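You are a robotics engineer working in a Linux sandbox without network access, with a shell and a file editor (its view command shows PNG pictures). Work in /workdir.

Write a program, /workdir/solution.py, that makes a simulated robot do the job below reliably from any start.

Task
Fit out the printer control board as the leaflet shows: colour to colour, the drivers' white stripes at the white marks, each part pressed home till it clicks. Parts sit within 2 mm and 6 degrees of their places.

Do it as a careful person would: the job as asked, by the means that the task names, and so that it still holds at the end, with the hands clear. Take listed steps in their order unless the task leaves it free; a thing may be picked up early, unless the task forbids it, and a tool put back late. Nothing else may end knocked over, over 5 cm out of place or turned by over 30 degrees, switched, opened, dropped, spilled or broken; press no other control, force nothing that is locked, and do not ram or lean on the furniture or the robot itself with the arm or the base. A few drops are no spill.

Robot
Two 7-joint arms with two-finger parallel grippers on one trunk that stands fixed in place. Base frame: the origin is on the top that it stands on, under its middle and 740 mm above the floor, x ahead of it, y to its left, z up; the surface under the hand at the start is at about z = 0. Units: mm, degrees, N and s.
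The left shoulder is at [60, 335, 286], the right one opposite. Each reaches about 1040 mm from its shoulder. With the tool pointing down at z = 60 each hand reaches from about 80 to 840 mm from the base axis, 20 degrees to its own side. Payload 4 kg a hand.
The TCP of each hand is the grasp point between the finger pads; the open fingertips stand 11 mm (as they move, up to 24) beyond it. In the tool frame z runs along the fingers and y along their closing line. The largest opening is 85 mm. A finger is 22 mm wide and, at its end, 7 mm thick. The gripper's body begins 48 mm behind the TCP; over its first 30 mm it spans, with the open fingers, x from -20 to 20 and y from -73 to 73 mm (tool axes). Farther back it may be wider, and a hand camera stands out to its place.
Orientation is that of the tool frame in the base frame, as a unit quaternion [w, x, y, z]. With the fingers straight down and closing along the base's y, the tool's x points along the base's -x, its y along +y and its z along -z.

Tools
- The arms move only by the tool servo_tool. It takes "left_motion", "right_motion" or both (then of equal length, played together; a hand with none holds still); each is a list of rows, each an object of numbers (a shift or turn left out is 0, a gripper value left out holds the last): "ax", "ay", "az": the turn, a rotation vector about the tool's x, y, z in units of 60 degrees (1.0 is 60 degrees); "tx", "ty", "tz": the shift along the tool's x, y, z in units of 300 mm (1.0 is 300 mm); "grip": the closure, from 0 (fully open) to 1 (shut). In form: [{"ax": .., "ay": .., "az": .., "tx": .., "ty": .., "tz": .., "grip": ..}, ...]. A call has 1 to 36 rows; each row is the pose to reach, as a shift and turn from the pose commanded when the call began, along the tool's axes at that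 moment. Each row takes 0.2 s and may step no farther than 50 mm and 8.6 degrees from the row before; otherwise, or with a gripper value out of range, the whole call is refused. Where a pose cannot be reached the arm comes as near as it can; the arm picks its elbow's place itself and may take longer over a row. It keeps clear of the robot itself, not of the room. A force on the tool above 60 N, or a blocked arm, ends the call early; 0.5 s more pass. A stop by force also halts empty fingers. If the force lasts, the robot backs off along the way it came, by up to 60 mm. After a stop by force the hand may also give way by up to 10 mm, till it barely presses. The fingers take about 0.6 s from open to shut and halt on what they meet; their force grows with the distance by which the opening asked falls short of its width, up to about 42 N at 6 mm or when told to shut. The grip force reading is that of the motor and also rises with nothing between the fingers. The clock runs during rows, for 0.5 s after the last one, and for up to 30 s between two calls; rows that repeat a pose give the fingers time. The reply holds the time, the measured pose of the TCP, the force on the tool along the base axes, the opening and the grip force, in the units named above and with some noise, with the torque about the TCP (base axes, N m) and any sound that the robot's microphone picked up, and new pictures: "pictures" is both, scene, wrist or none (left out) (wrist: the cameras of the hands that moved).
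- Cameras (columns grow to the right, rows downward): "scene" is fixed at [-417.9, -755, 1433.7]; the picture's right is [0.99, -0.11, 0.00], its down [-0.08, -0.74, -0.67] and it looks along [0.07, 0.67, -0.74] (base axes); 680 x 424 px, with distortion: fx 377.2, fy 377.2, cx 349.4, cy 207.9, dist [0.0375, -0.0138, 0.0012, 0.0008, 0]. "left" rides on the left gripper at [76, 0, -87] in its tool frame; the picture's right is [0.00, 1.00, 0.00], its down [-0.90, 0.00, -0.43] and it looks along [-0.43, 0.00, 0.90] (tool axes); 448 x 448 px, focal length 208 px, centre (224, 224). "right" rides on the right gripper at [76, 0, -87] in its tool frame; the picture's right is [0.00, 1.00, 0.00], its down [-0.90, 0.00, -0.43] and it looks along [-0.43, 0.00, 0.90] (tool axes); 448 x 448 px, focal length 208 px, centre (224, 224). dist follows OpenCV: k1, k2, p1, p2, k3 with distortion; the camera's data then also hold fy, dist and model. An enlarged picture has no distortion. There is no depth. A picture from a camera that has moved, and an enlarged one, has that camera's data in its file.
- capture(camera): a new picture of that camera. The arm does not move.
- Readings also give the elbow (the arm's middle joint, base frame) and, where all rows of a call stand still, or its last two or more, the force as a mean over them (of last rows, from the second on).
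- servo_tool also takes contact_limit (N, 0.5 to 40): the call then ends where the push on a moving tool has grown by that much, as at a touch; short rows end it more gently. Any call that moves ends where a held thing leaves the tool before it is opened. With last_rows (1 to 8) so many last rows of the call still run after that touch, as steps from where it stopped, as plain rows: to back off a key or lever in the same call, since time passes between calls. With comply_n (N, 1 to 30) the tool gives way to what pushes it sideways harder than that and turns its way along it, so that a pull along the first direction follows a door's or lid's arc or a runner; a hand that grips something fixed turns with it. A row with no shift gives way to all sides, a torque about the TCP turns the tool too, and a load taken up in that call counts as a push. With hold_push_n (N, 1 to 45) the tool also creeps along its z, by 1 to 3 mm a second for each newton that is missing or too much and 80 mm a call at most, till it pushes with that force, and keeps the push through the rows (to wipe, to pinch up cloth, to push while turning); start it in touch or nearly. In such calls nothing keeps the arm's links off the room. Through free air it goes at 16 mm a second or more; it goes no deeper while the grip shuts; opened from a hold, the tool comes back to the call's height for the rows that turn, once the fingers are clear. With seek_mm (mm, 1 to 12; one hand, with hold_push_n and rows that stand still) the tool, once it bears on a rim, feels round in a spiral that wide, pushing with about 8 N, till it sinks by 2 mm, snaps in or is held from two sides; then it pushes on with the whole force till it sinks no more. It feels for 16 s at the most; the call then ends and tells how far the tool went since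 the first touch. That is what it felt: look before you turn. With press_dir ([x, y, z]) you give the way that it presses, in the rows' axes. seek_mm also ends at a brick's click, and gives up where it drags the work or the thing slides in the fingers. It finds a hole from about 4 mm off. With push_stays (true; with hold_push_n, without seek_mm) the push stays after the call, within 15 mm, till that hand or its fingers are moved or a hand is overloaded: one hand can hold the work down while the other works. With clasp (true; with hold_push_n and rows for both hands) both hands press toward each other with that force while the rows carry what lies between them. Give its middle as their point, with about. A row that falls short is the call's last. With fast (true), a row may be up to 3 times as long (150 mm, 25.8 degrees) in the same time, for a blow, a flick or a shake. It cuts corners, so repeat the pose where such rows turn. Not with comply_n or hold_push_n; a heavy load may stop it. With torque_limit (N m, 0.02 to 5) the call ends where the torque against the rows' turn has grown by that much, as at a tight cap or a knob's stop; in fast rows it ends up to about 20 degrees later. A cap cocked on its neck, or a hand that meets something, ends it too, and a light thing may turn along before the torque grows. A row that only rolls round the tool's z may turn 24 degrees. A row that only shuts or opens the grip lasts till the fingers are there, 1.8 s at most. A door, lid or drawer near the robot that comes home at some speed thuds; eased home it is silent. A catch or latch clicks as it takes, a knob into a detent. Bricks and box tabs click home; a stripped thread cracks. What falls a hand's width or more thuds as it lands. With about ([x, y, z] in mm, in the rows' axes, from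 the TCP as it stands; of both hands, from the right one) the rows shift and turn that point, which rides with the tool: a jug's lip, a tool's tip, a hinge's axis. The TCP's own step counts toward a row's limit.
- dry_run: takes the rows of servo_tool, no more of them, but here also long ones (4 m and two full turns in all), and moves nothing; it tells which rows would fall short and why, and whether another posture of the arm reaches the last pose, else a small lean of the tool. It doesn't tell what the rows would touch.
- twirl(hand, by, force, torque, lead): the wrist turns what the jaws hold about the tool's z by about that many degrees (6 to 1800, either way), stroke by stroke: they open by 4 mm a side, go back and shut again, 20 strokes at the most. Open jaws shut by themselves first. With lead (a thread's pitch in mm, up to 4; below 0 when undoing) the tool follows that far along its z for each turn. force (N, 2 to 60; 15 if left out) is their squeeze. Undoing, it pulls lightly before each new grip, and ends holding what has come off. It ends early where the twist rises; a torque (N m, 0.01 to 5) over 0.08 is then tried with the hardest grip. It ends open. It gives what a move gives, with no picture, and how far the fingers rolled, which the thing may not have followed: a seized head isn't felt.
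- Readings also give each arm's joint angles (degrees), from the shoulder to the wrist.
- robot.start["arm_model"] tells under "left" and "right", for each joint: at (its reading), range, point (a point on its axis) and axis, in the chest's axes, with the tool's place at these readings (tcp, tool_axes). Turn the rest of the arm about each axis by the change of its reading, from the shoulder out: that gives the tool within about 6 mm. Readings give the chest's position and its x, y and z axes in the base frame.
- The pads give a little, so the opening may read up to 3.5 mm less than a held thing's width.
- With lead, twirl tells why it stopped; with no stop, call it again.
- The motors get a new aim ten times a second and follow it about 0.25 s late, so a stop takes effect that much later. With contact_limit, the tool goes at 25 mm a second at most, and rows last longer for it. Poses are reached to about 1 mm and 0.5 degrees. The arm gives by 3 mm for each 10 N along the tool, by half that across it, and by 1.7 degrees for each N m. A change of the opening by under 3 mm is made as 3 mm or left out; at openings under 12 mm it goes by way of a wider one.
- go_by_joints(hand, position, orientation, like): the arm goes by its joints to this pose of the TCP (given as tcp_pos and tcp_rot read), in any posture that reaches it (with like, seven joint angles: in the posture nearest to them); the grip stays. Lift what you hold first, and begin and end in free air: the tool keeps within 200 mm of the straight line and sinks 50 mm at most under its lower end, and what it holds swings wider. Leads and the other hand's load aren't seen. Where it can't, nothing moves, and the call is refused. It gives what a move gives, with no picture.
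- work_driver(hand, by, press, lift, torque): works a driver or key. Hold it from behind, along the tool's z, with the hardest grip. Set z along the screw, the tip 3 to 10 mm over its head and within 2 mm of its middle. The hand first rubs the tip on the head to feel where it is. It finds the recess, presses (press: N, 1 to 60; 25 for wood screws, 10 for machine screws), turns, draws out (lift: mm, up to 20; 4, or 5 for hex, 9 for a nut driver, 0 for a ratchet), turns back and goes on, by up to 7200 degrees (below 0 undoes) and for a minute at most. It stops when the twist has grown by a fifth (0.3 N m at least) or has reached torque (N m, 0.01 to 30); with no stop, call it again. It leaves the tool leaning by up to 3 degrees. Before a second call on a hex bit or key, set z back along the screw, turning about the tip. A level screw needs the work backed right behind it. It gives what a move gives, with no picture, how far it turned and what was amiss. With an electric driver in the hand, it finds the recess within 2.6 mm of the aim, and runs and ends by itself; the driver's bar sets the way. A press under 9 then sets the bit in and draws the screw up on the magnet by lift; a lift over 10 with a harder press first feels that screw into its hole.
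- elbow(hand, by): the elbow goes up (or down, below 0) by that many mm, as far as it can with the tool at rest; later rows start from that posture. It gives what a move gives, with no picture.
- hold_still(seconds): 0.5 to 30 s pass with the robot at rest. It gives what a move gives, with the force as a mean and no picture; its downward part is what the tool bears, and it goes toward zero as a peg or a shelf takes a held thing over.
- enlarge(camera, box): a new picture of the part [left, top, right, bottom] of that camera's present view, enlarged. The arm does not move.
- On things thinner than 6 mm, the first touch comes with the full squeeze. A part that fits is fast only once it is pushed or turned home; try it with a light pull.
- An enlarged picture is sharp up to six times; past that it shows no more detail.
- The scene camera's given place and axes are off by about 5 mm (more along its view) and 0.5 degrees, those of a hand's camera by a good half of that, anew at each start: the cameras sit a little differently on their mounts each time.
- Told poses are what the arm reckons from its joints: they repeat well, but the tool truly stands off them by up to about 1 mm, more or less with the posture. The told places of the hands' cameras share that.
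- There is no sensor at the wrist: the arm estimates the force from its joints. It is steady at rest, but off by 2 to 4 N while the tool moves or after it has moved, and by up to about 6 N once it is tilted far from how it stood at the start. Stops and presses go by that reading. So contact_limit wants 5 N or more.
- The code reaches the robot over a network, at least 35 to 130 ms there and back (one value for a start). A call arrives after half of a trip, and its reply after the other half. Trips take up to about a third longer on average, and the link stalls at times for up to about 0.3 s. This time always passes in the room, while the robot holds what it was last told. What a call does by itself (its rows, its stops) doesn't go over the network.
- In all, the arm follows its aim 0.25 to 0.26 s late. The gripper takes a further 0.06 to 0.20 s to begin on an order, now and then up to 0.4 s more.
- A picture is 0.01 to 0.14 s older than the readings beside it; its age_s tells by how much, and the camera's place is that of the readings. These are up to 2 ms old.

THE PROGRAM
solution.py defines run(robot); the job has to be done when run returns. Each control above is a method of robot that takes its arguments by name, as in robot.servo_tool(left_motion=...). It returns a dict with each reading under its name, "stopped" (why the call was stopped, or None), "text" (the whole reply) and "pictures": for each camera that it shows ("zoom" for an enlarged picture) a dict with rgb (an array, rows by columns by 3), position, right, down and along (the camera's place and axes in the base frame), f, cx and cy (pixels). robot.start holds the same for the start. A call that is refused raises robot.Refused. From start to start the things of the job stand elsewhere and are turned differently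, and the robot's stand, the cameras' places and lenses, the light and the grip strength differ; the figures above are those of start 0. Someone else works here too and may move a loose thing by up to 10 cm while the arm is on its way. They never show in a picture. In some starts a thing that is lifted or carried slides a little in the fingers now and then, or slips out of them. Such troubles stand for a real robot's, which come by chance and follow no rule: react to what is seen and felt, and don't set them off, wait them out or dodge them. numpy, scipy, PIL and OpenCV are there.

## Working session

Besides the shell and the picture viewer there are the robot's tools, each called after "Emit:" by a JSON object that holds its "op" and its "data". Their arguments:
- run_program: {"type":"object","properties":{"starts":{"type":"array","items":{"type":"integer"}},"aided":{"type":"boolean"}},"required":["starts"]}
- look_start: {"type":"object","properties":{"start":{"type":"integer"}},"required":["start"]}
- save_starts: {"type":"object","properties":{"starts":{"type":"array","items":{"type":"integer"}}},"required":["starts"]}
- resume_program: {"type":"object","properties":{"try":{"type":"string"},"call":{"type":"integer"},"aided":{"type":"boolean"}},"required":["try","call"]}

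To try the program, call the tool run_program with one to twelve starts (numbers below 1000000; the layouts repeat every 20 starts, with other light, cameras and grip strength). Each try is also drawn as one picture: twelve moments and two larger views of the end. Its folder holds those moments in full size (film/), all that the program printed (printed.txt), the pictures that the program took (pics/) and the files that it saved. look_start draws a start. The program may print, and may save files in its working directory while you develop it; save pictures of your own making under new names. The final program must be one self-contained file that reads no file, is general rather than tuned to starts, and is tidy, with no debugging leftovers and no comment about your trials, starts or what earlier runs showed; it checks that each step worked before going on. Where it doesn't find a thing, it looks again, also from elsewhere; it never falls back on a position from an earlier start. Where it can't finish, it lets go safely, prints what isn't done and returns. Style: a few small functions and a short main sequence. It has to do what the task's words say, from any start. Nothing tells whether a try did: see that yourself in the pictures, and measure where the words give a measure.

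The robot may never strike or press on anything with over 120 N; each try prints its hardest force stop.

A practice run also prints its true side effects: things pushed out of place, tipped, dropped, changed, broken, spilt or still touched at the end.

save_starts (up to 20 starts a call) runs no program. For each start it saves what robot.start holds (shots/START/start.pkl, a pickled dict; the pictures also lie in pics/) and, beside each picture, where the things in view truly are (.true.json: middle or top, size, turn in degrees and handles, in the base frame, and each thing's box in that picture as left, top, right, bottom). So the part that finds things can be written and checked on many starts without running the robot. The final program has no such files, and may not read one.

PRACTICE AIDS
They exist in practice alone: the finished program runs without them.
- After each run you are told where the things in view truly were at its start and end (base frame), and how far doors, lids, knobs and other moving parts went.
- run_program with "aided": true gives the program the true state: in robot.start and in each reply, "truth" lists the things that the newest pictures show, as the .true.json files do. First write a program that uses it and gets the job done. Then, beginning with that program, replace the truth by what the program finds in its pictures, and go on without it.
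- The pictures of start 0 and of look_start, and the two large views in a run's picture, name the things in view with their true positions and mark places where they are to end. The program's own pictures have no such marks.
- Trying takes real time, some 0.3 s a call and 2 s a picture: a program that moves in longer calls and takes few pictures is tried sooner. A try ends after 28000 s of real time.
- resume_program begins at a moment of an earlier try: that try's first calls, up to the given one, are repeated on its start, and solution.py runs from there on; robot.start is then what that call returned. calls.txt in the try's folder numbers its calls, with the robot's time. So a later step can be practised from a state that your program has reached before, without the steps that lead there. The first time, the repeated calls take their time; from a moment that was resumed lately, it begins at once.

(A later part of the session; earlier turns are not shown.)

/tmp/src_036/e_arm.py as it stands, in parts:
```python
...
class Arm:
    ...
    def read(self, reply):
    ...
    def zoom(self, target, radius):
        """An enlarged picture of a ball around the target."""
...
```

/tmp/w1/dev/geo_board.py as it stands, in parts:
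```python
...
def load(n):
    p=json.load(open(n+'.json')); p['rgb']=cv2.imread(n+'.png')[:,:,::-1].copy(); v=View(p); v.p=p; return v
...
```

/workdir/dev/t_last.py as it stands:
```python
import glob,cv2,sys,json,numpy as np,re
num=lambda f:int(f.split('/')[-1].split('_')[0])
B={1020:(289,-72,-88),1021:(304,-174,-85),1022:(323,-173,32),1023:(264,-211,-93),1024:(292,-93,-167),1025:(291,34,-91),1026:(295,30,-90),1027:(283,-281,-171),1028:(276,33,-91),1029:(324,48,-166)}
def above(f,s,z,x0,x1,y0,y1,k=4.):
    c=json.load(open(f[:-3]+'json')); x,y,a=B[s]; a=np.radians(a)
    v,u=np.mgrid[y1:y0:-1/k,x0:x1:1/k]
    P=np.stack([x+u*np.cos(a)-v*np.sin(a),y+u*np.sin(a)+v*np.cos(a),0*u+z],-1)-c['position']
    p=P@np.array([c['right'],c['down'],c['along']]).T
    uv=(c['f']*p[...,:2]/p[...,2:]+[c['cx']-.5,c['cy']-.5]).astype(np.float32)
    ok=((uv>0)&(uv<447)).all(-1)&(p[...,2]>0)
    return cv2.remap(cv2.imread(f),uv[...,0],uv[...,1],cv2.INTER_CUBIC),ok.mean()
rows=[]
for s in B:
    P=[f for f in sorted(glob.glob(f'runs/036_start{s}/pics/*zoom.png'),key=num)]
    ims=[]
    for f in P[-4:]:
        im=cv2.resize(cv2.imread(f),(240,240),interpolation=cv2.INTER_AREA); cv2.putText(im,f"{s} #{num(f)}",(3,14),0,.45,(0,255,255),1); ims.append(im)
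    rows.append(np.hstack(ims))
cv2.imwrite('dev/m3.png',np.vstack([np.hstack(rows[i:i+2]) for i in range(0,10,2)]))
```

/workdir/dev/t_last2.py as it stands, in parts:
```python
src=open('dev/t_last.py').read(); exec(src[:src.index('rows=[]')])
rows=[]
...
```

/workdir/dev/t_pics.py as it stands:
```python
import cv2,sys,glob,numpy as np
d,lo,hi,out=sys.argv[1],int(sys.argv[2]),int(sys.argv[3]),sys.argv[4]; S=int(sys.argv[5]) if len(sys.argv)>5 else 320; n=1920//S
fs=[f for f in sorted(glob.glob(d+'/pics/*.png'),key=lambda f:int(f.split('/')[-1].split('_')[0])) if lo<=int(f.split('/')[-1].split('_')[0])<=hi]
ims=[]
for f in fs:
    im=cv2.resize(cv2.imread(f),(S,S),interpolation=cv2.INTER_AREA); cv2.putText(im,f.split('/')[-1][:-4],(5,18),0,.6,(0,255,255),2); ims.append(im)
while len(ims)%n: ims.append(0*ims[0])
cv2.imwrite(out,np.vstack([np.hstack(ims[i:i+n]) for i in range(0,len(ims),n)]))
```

View /workdir/dev/m3.png

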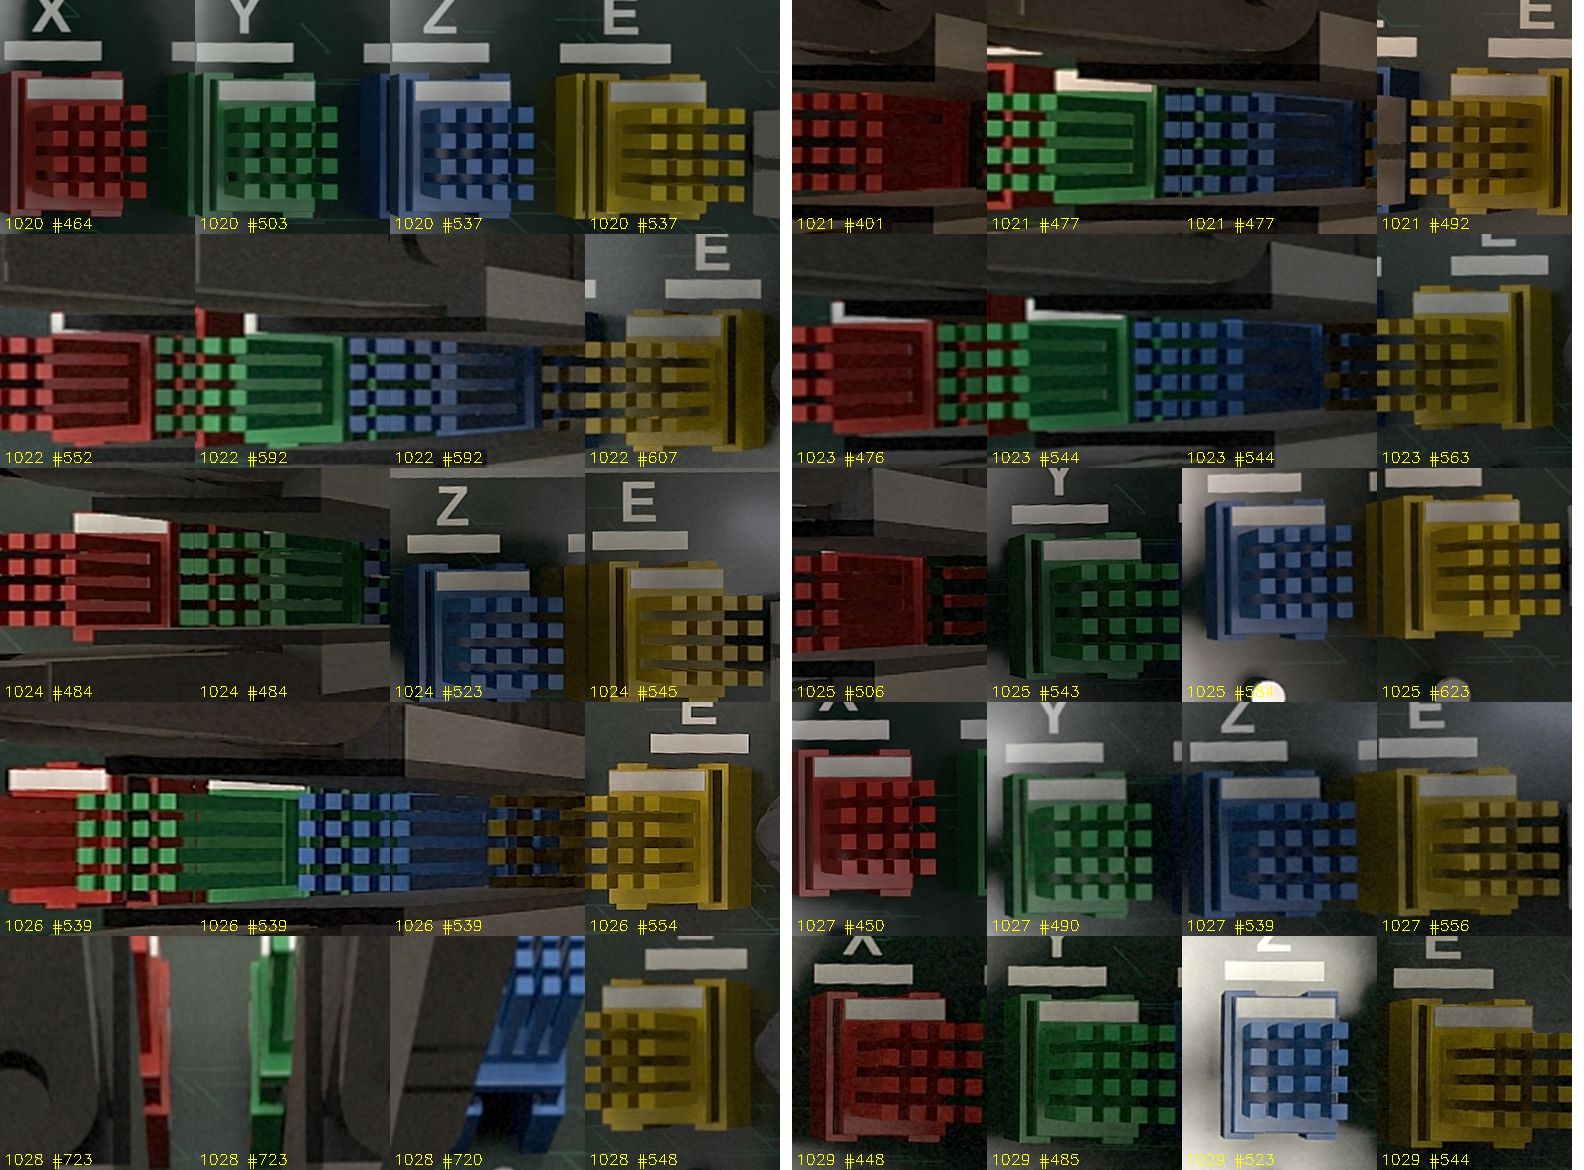

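View /workdir/dev/m2.png

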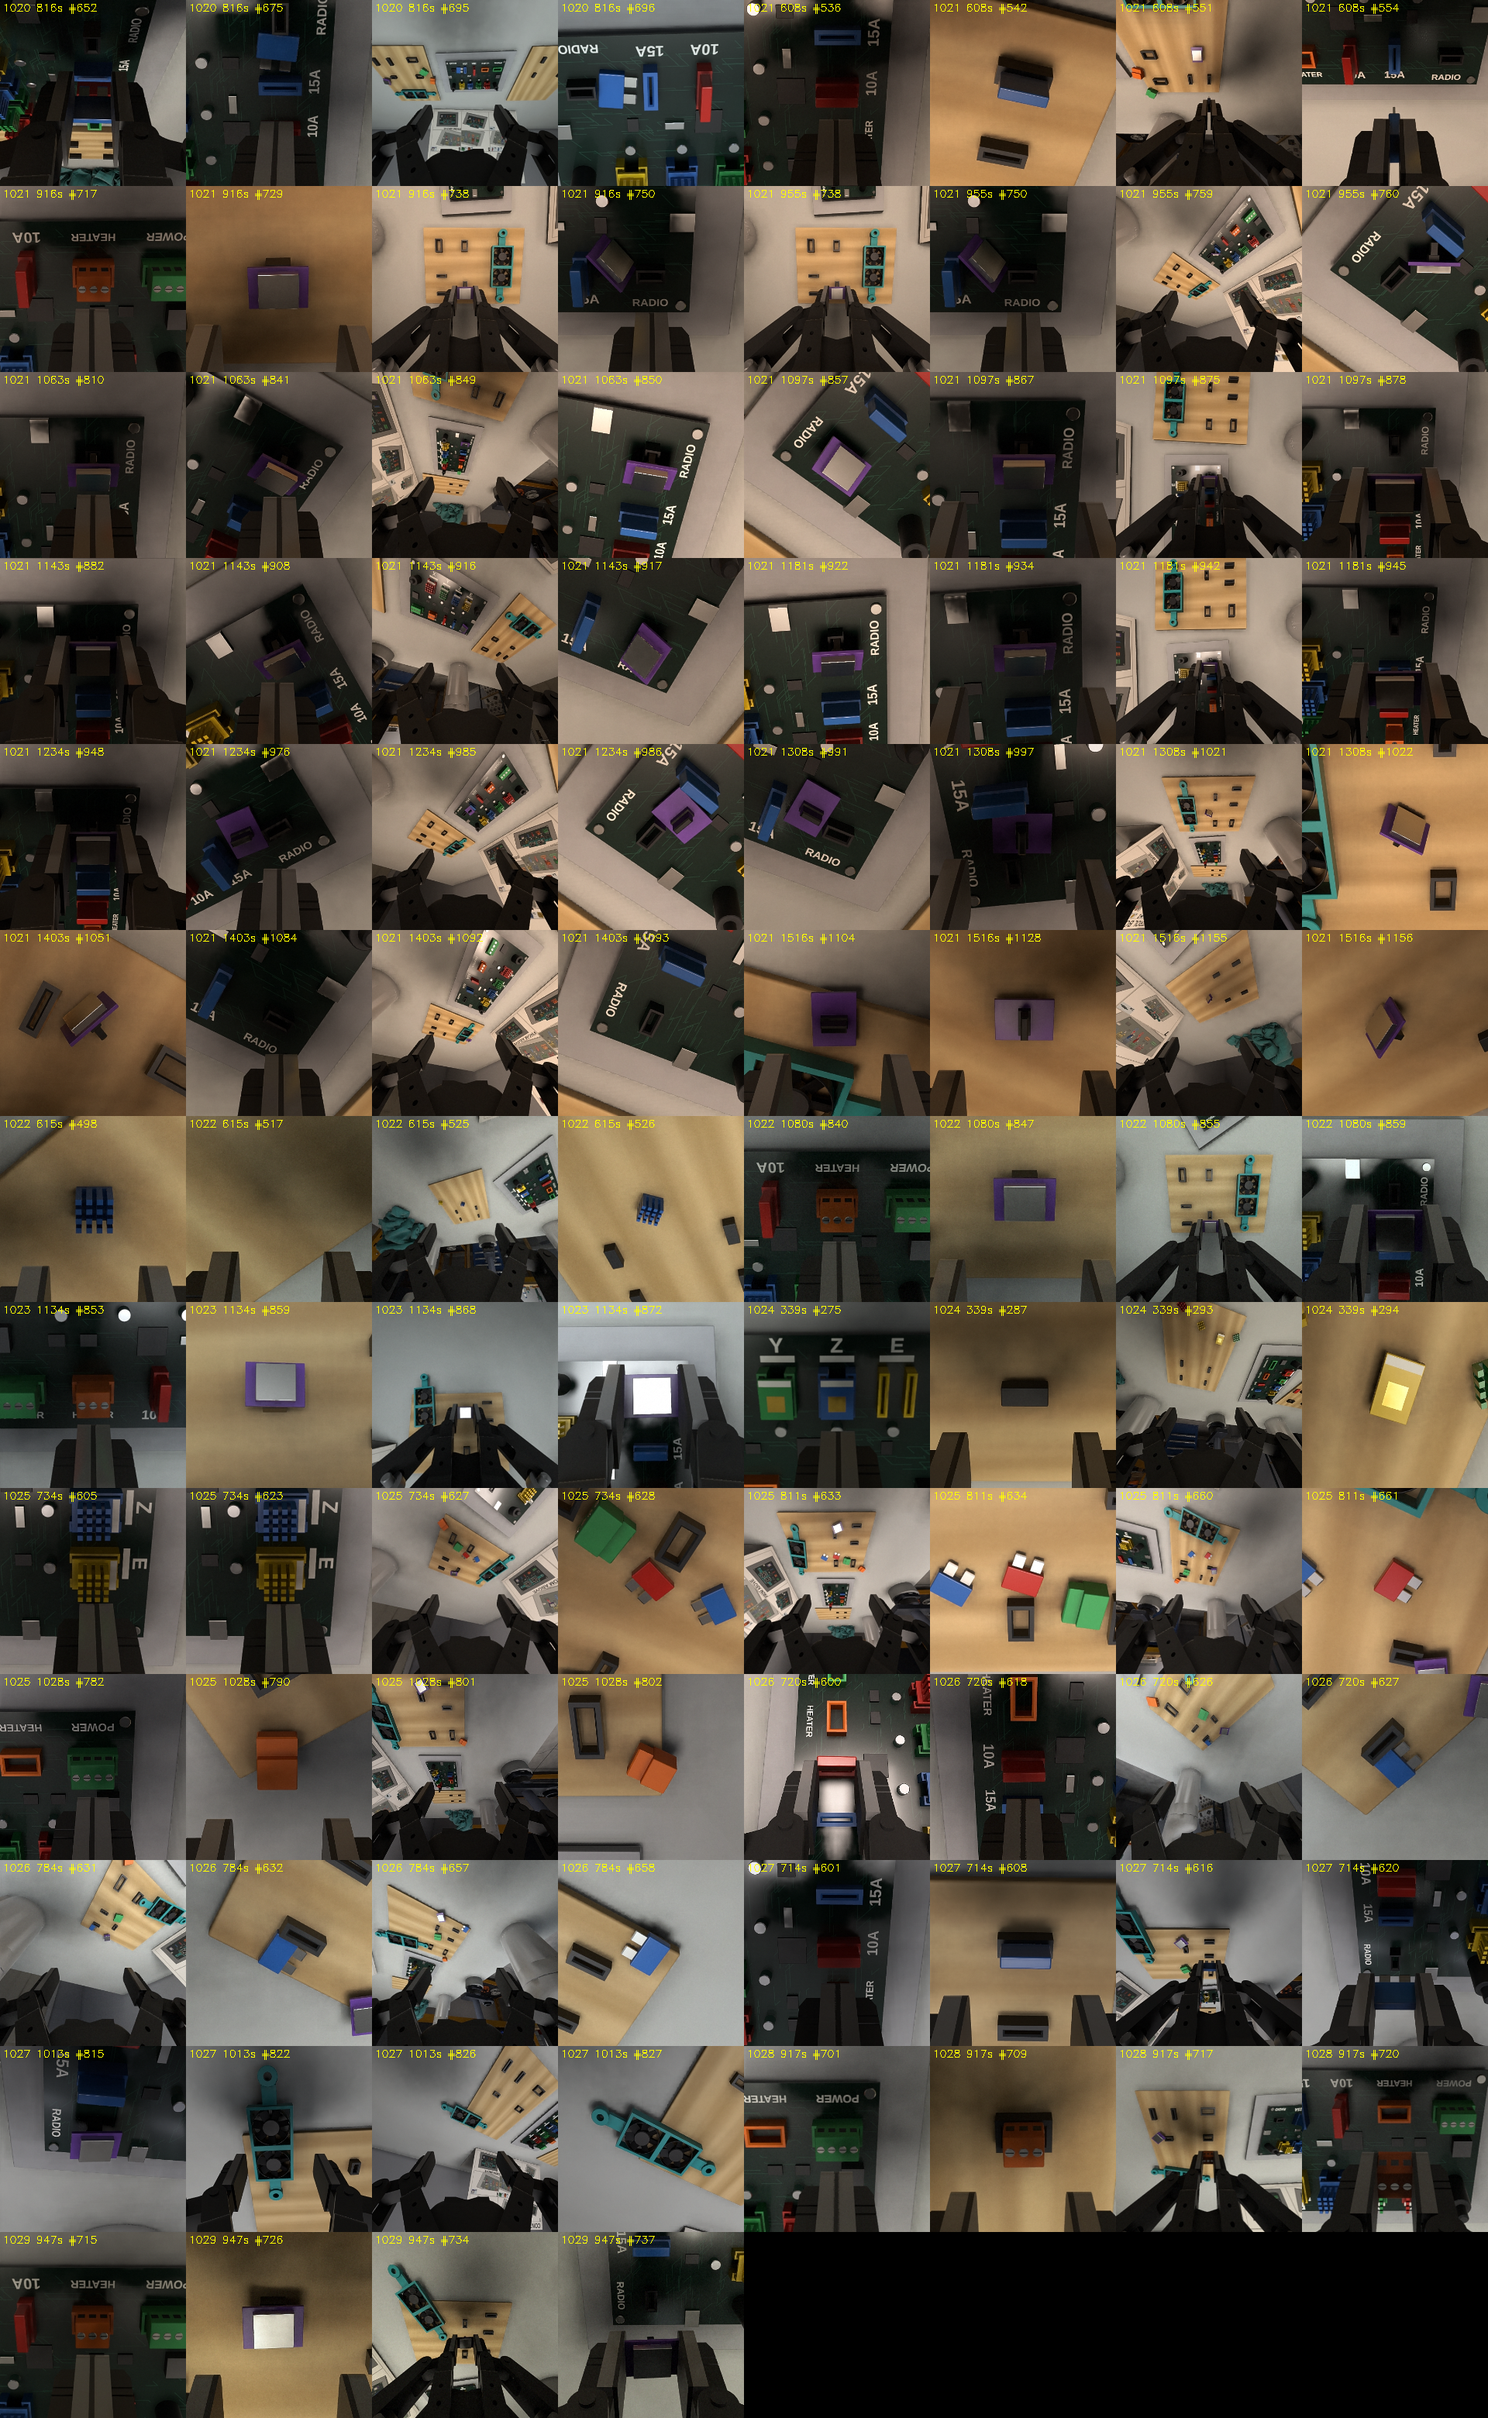

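```bash
cd /workdir; cat > dev/t_last3.py <<'EOF'
src=open('dev/t_last.py').read(); exec(src[:src.index('rows=[]')])
rows=[]
H={-42:(170,8),-14:(40,75),14:(100,119),42:(20,34)}
for s in (1021,1022,1023,1024,1025,1028):
    P=[f for f in sorted(glob.glob(f'runs/036_start{s}/pics/*zoom.png'),key=num)]
    ims=[]
    for x in (-42,-14,14,42):
        best=None
        for f in P:
            c=json.load(open(f[:-3]+'json'))
            if c['f']<450: continue
            im,ok=above(f,s,27,x-15,x+15,12,48,6.5)
            if ok<0.9: continue
            h,sa,v=cv2.split(cv2.cvtColor(im,cv2.COLOR_BGR2HSV)); lo,hi=H[x]
            own=(((h>=lo)&(h<=hi)) if lo<hi else ((h>=lo)|(h<=hi)))&(sa>80)&(v>25)
            sc=own[64:196,50:145].mean()+own[200:215,60:135].mean()*.3
            if own[110:180,75:120].mean()>.4 and (best is None or sc>best[0]): best=(sc,im,f)
        im=cv2.resize(best[1],(195,234)) if best else np.zeros((234,195,3),np.uint8)
        im=np.clip(255*(im/255.)**.75,0,255).astype(np.uint8)
        cv2.putText(im,f"{s} #{num(best[2]) if best else '-'}",(3,228),0,.5,(0,255,255),1); ims.append(im)
    rows.append(np.hstack(ims+[np.full((234,12,3),255,np.uint8)]))
cv2.imwrite('dev/m3.png',np.vstack([np.hstack(rows[i:i+2]) for i in range(0,6,2)]))
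EOF
python3 dev/t_last3.py; python3 dev/t_pics.py runs/036_start1021 729 1260 dev/m4.png 192; python3 dev/t_pics.py runs/036_start1020 625 700 dev/m5.png 320; grep -v "^[0-9]* [0-9.]* s [a-z_]*$" runs/036_start102*/calls.txt | head
```

```text
(no output)
```

View /workdir/dev/m3.png

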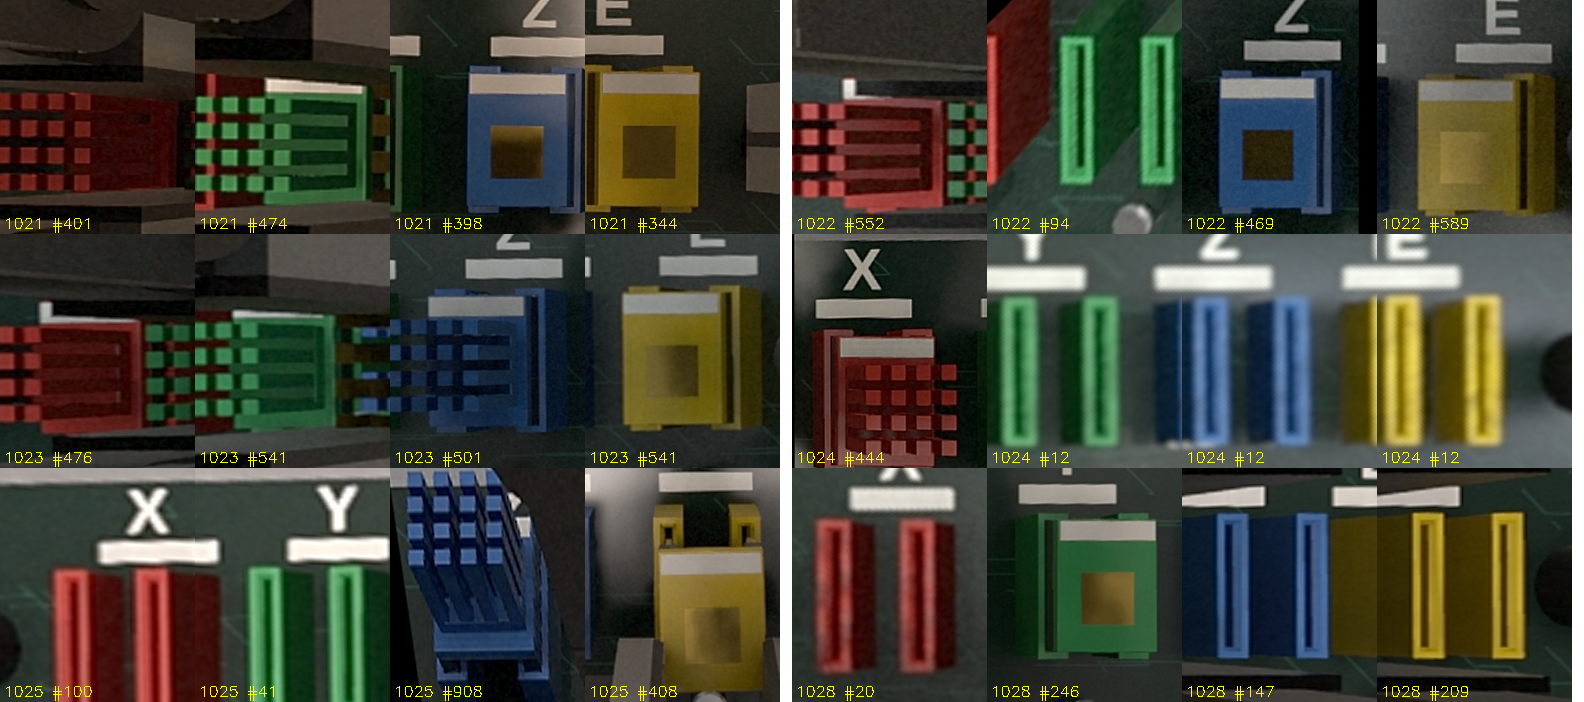

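View /workdir/dev/m4.png

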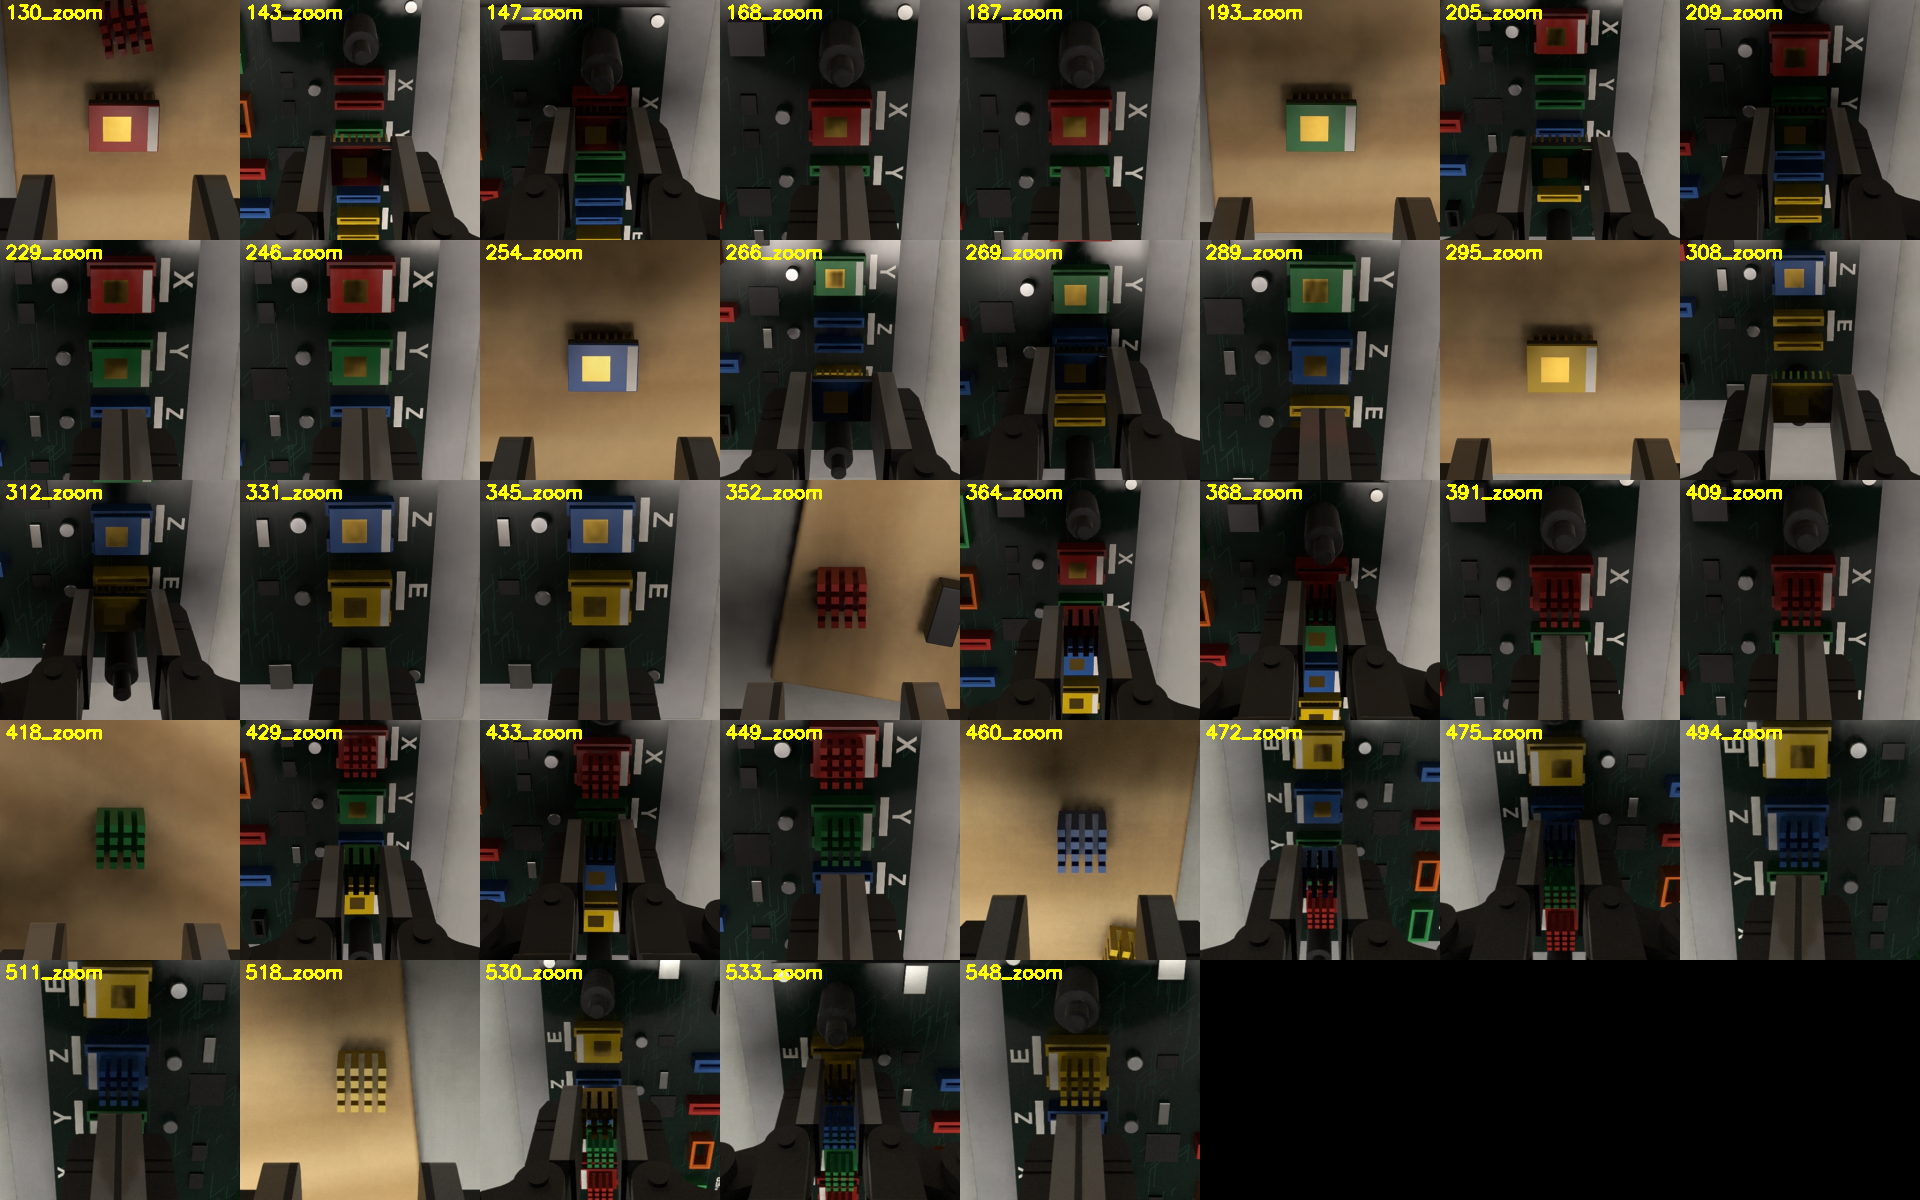

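```bash
cd /workdir; md5sum solution.py; python3 dev/t_pics.py runs/036_start1028 130 550 dev/m4.png 240
```

```text
7f5c10abe35e1bddd79eeca0fc7ea71b  solution.py
```

View /workdir/dev/m4.png

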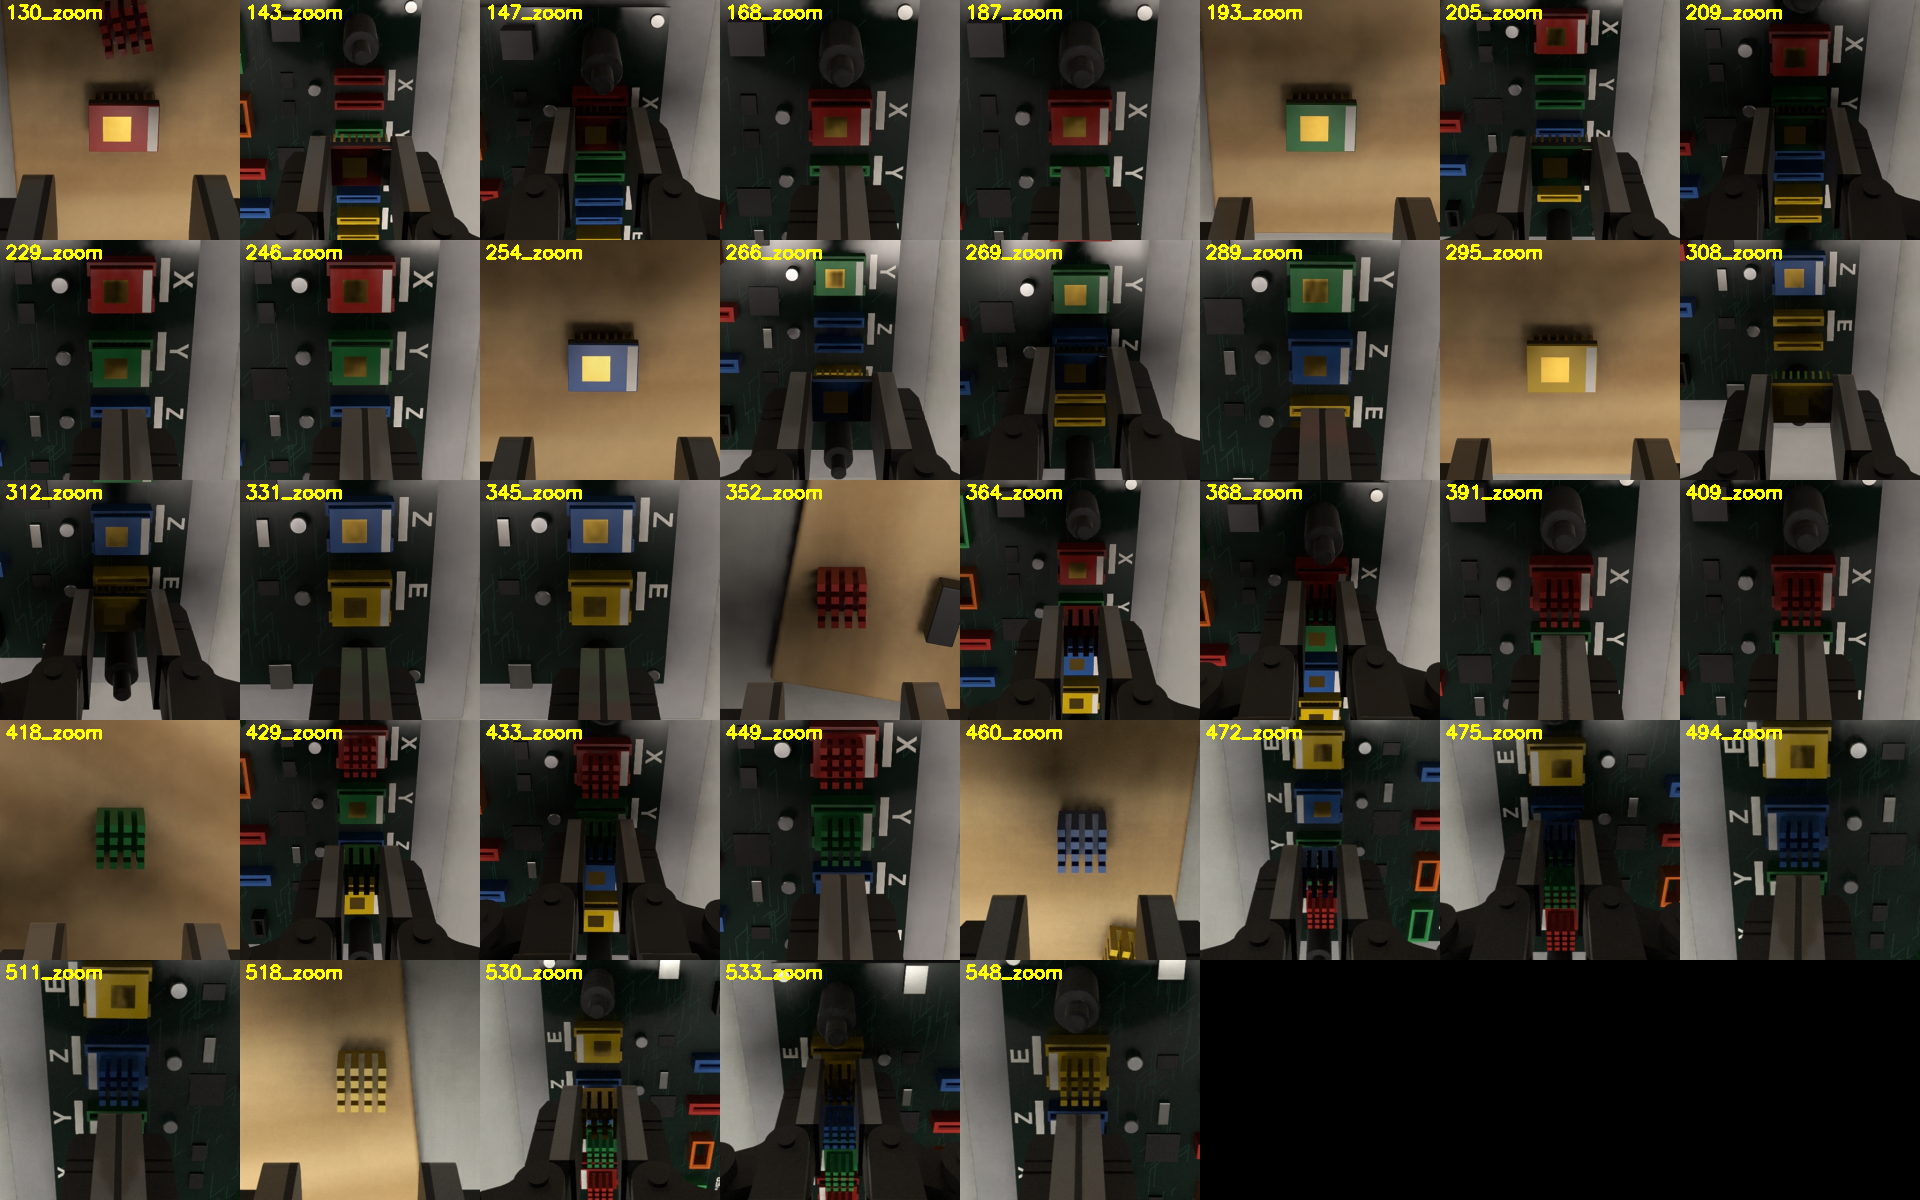

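View /workdir/dev/m5.png

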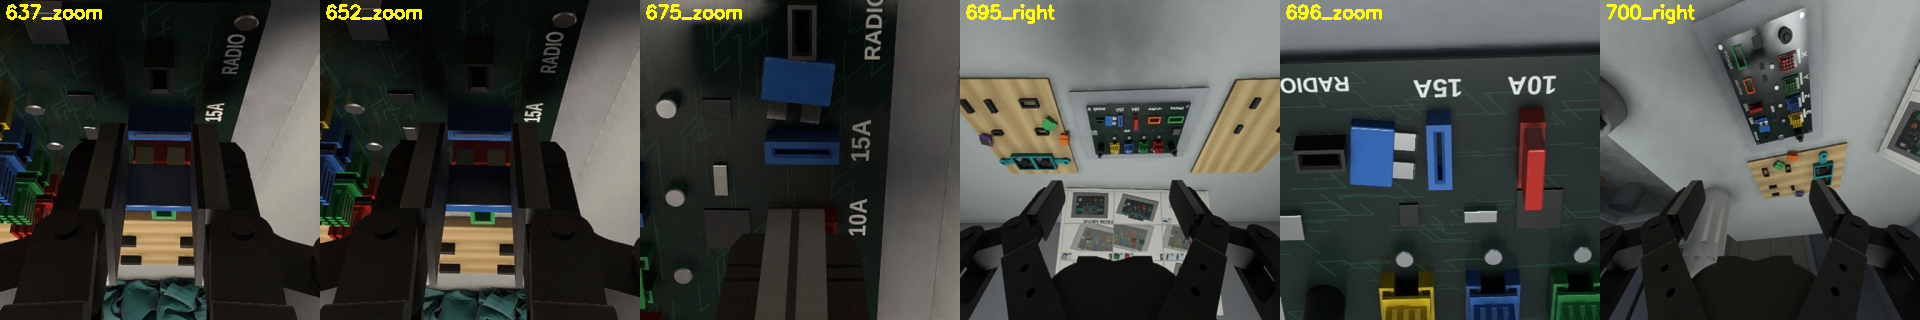

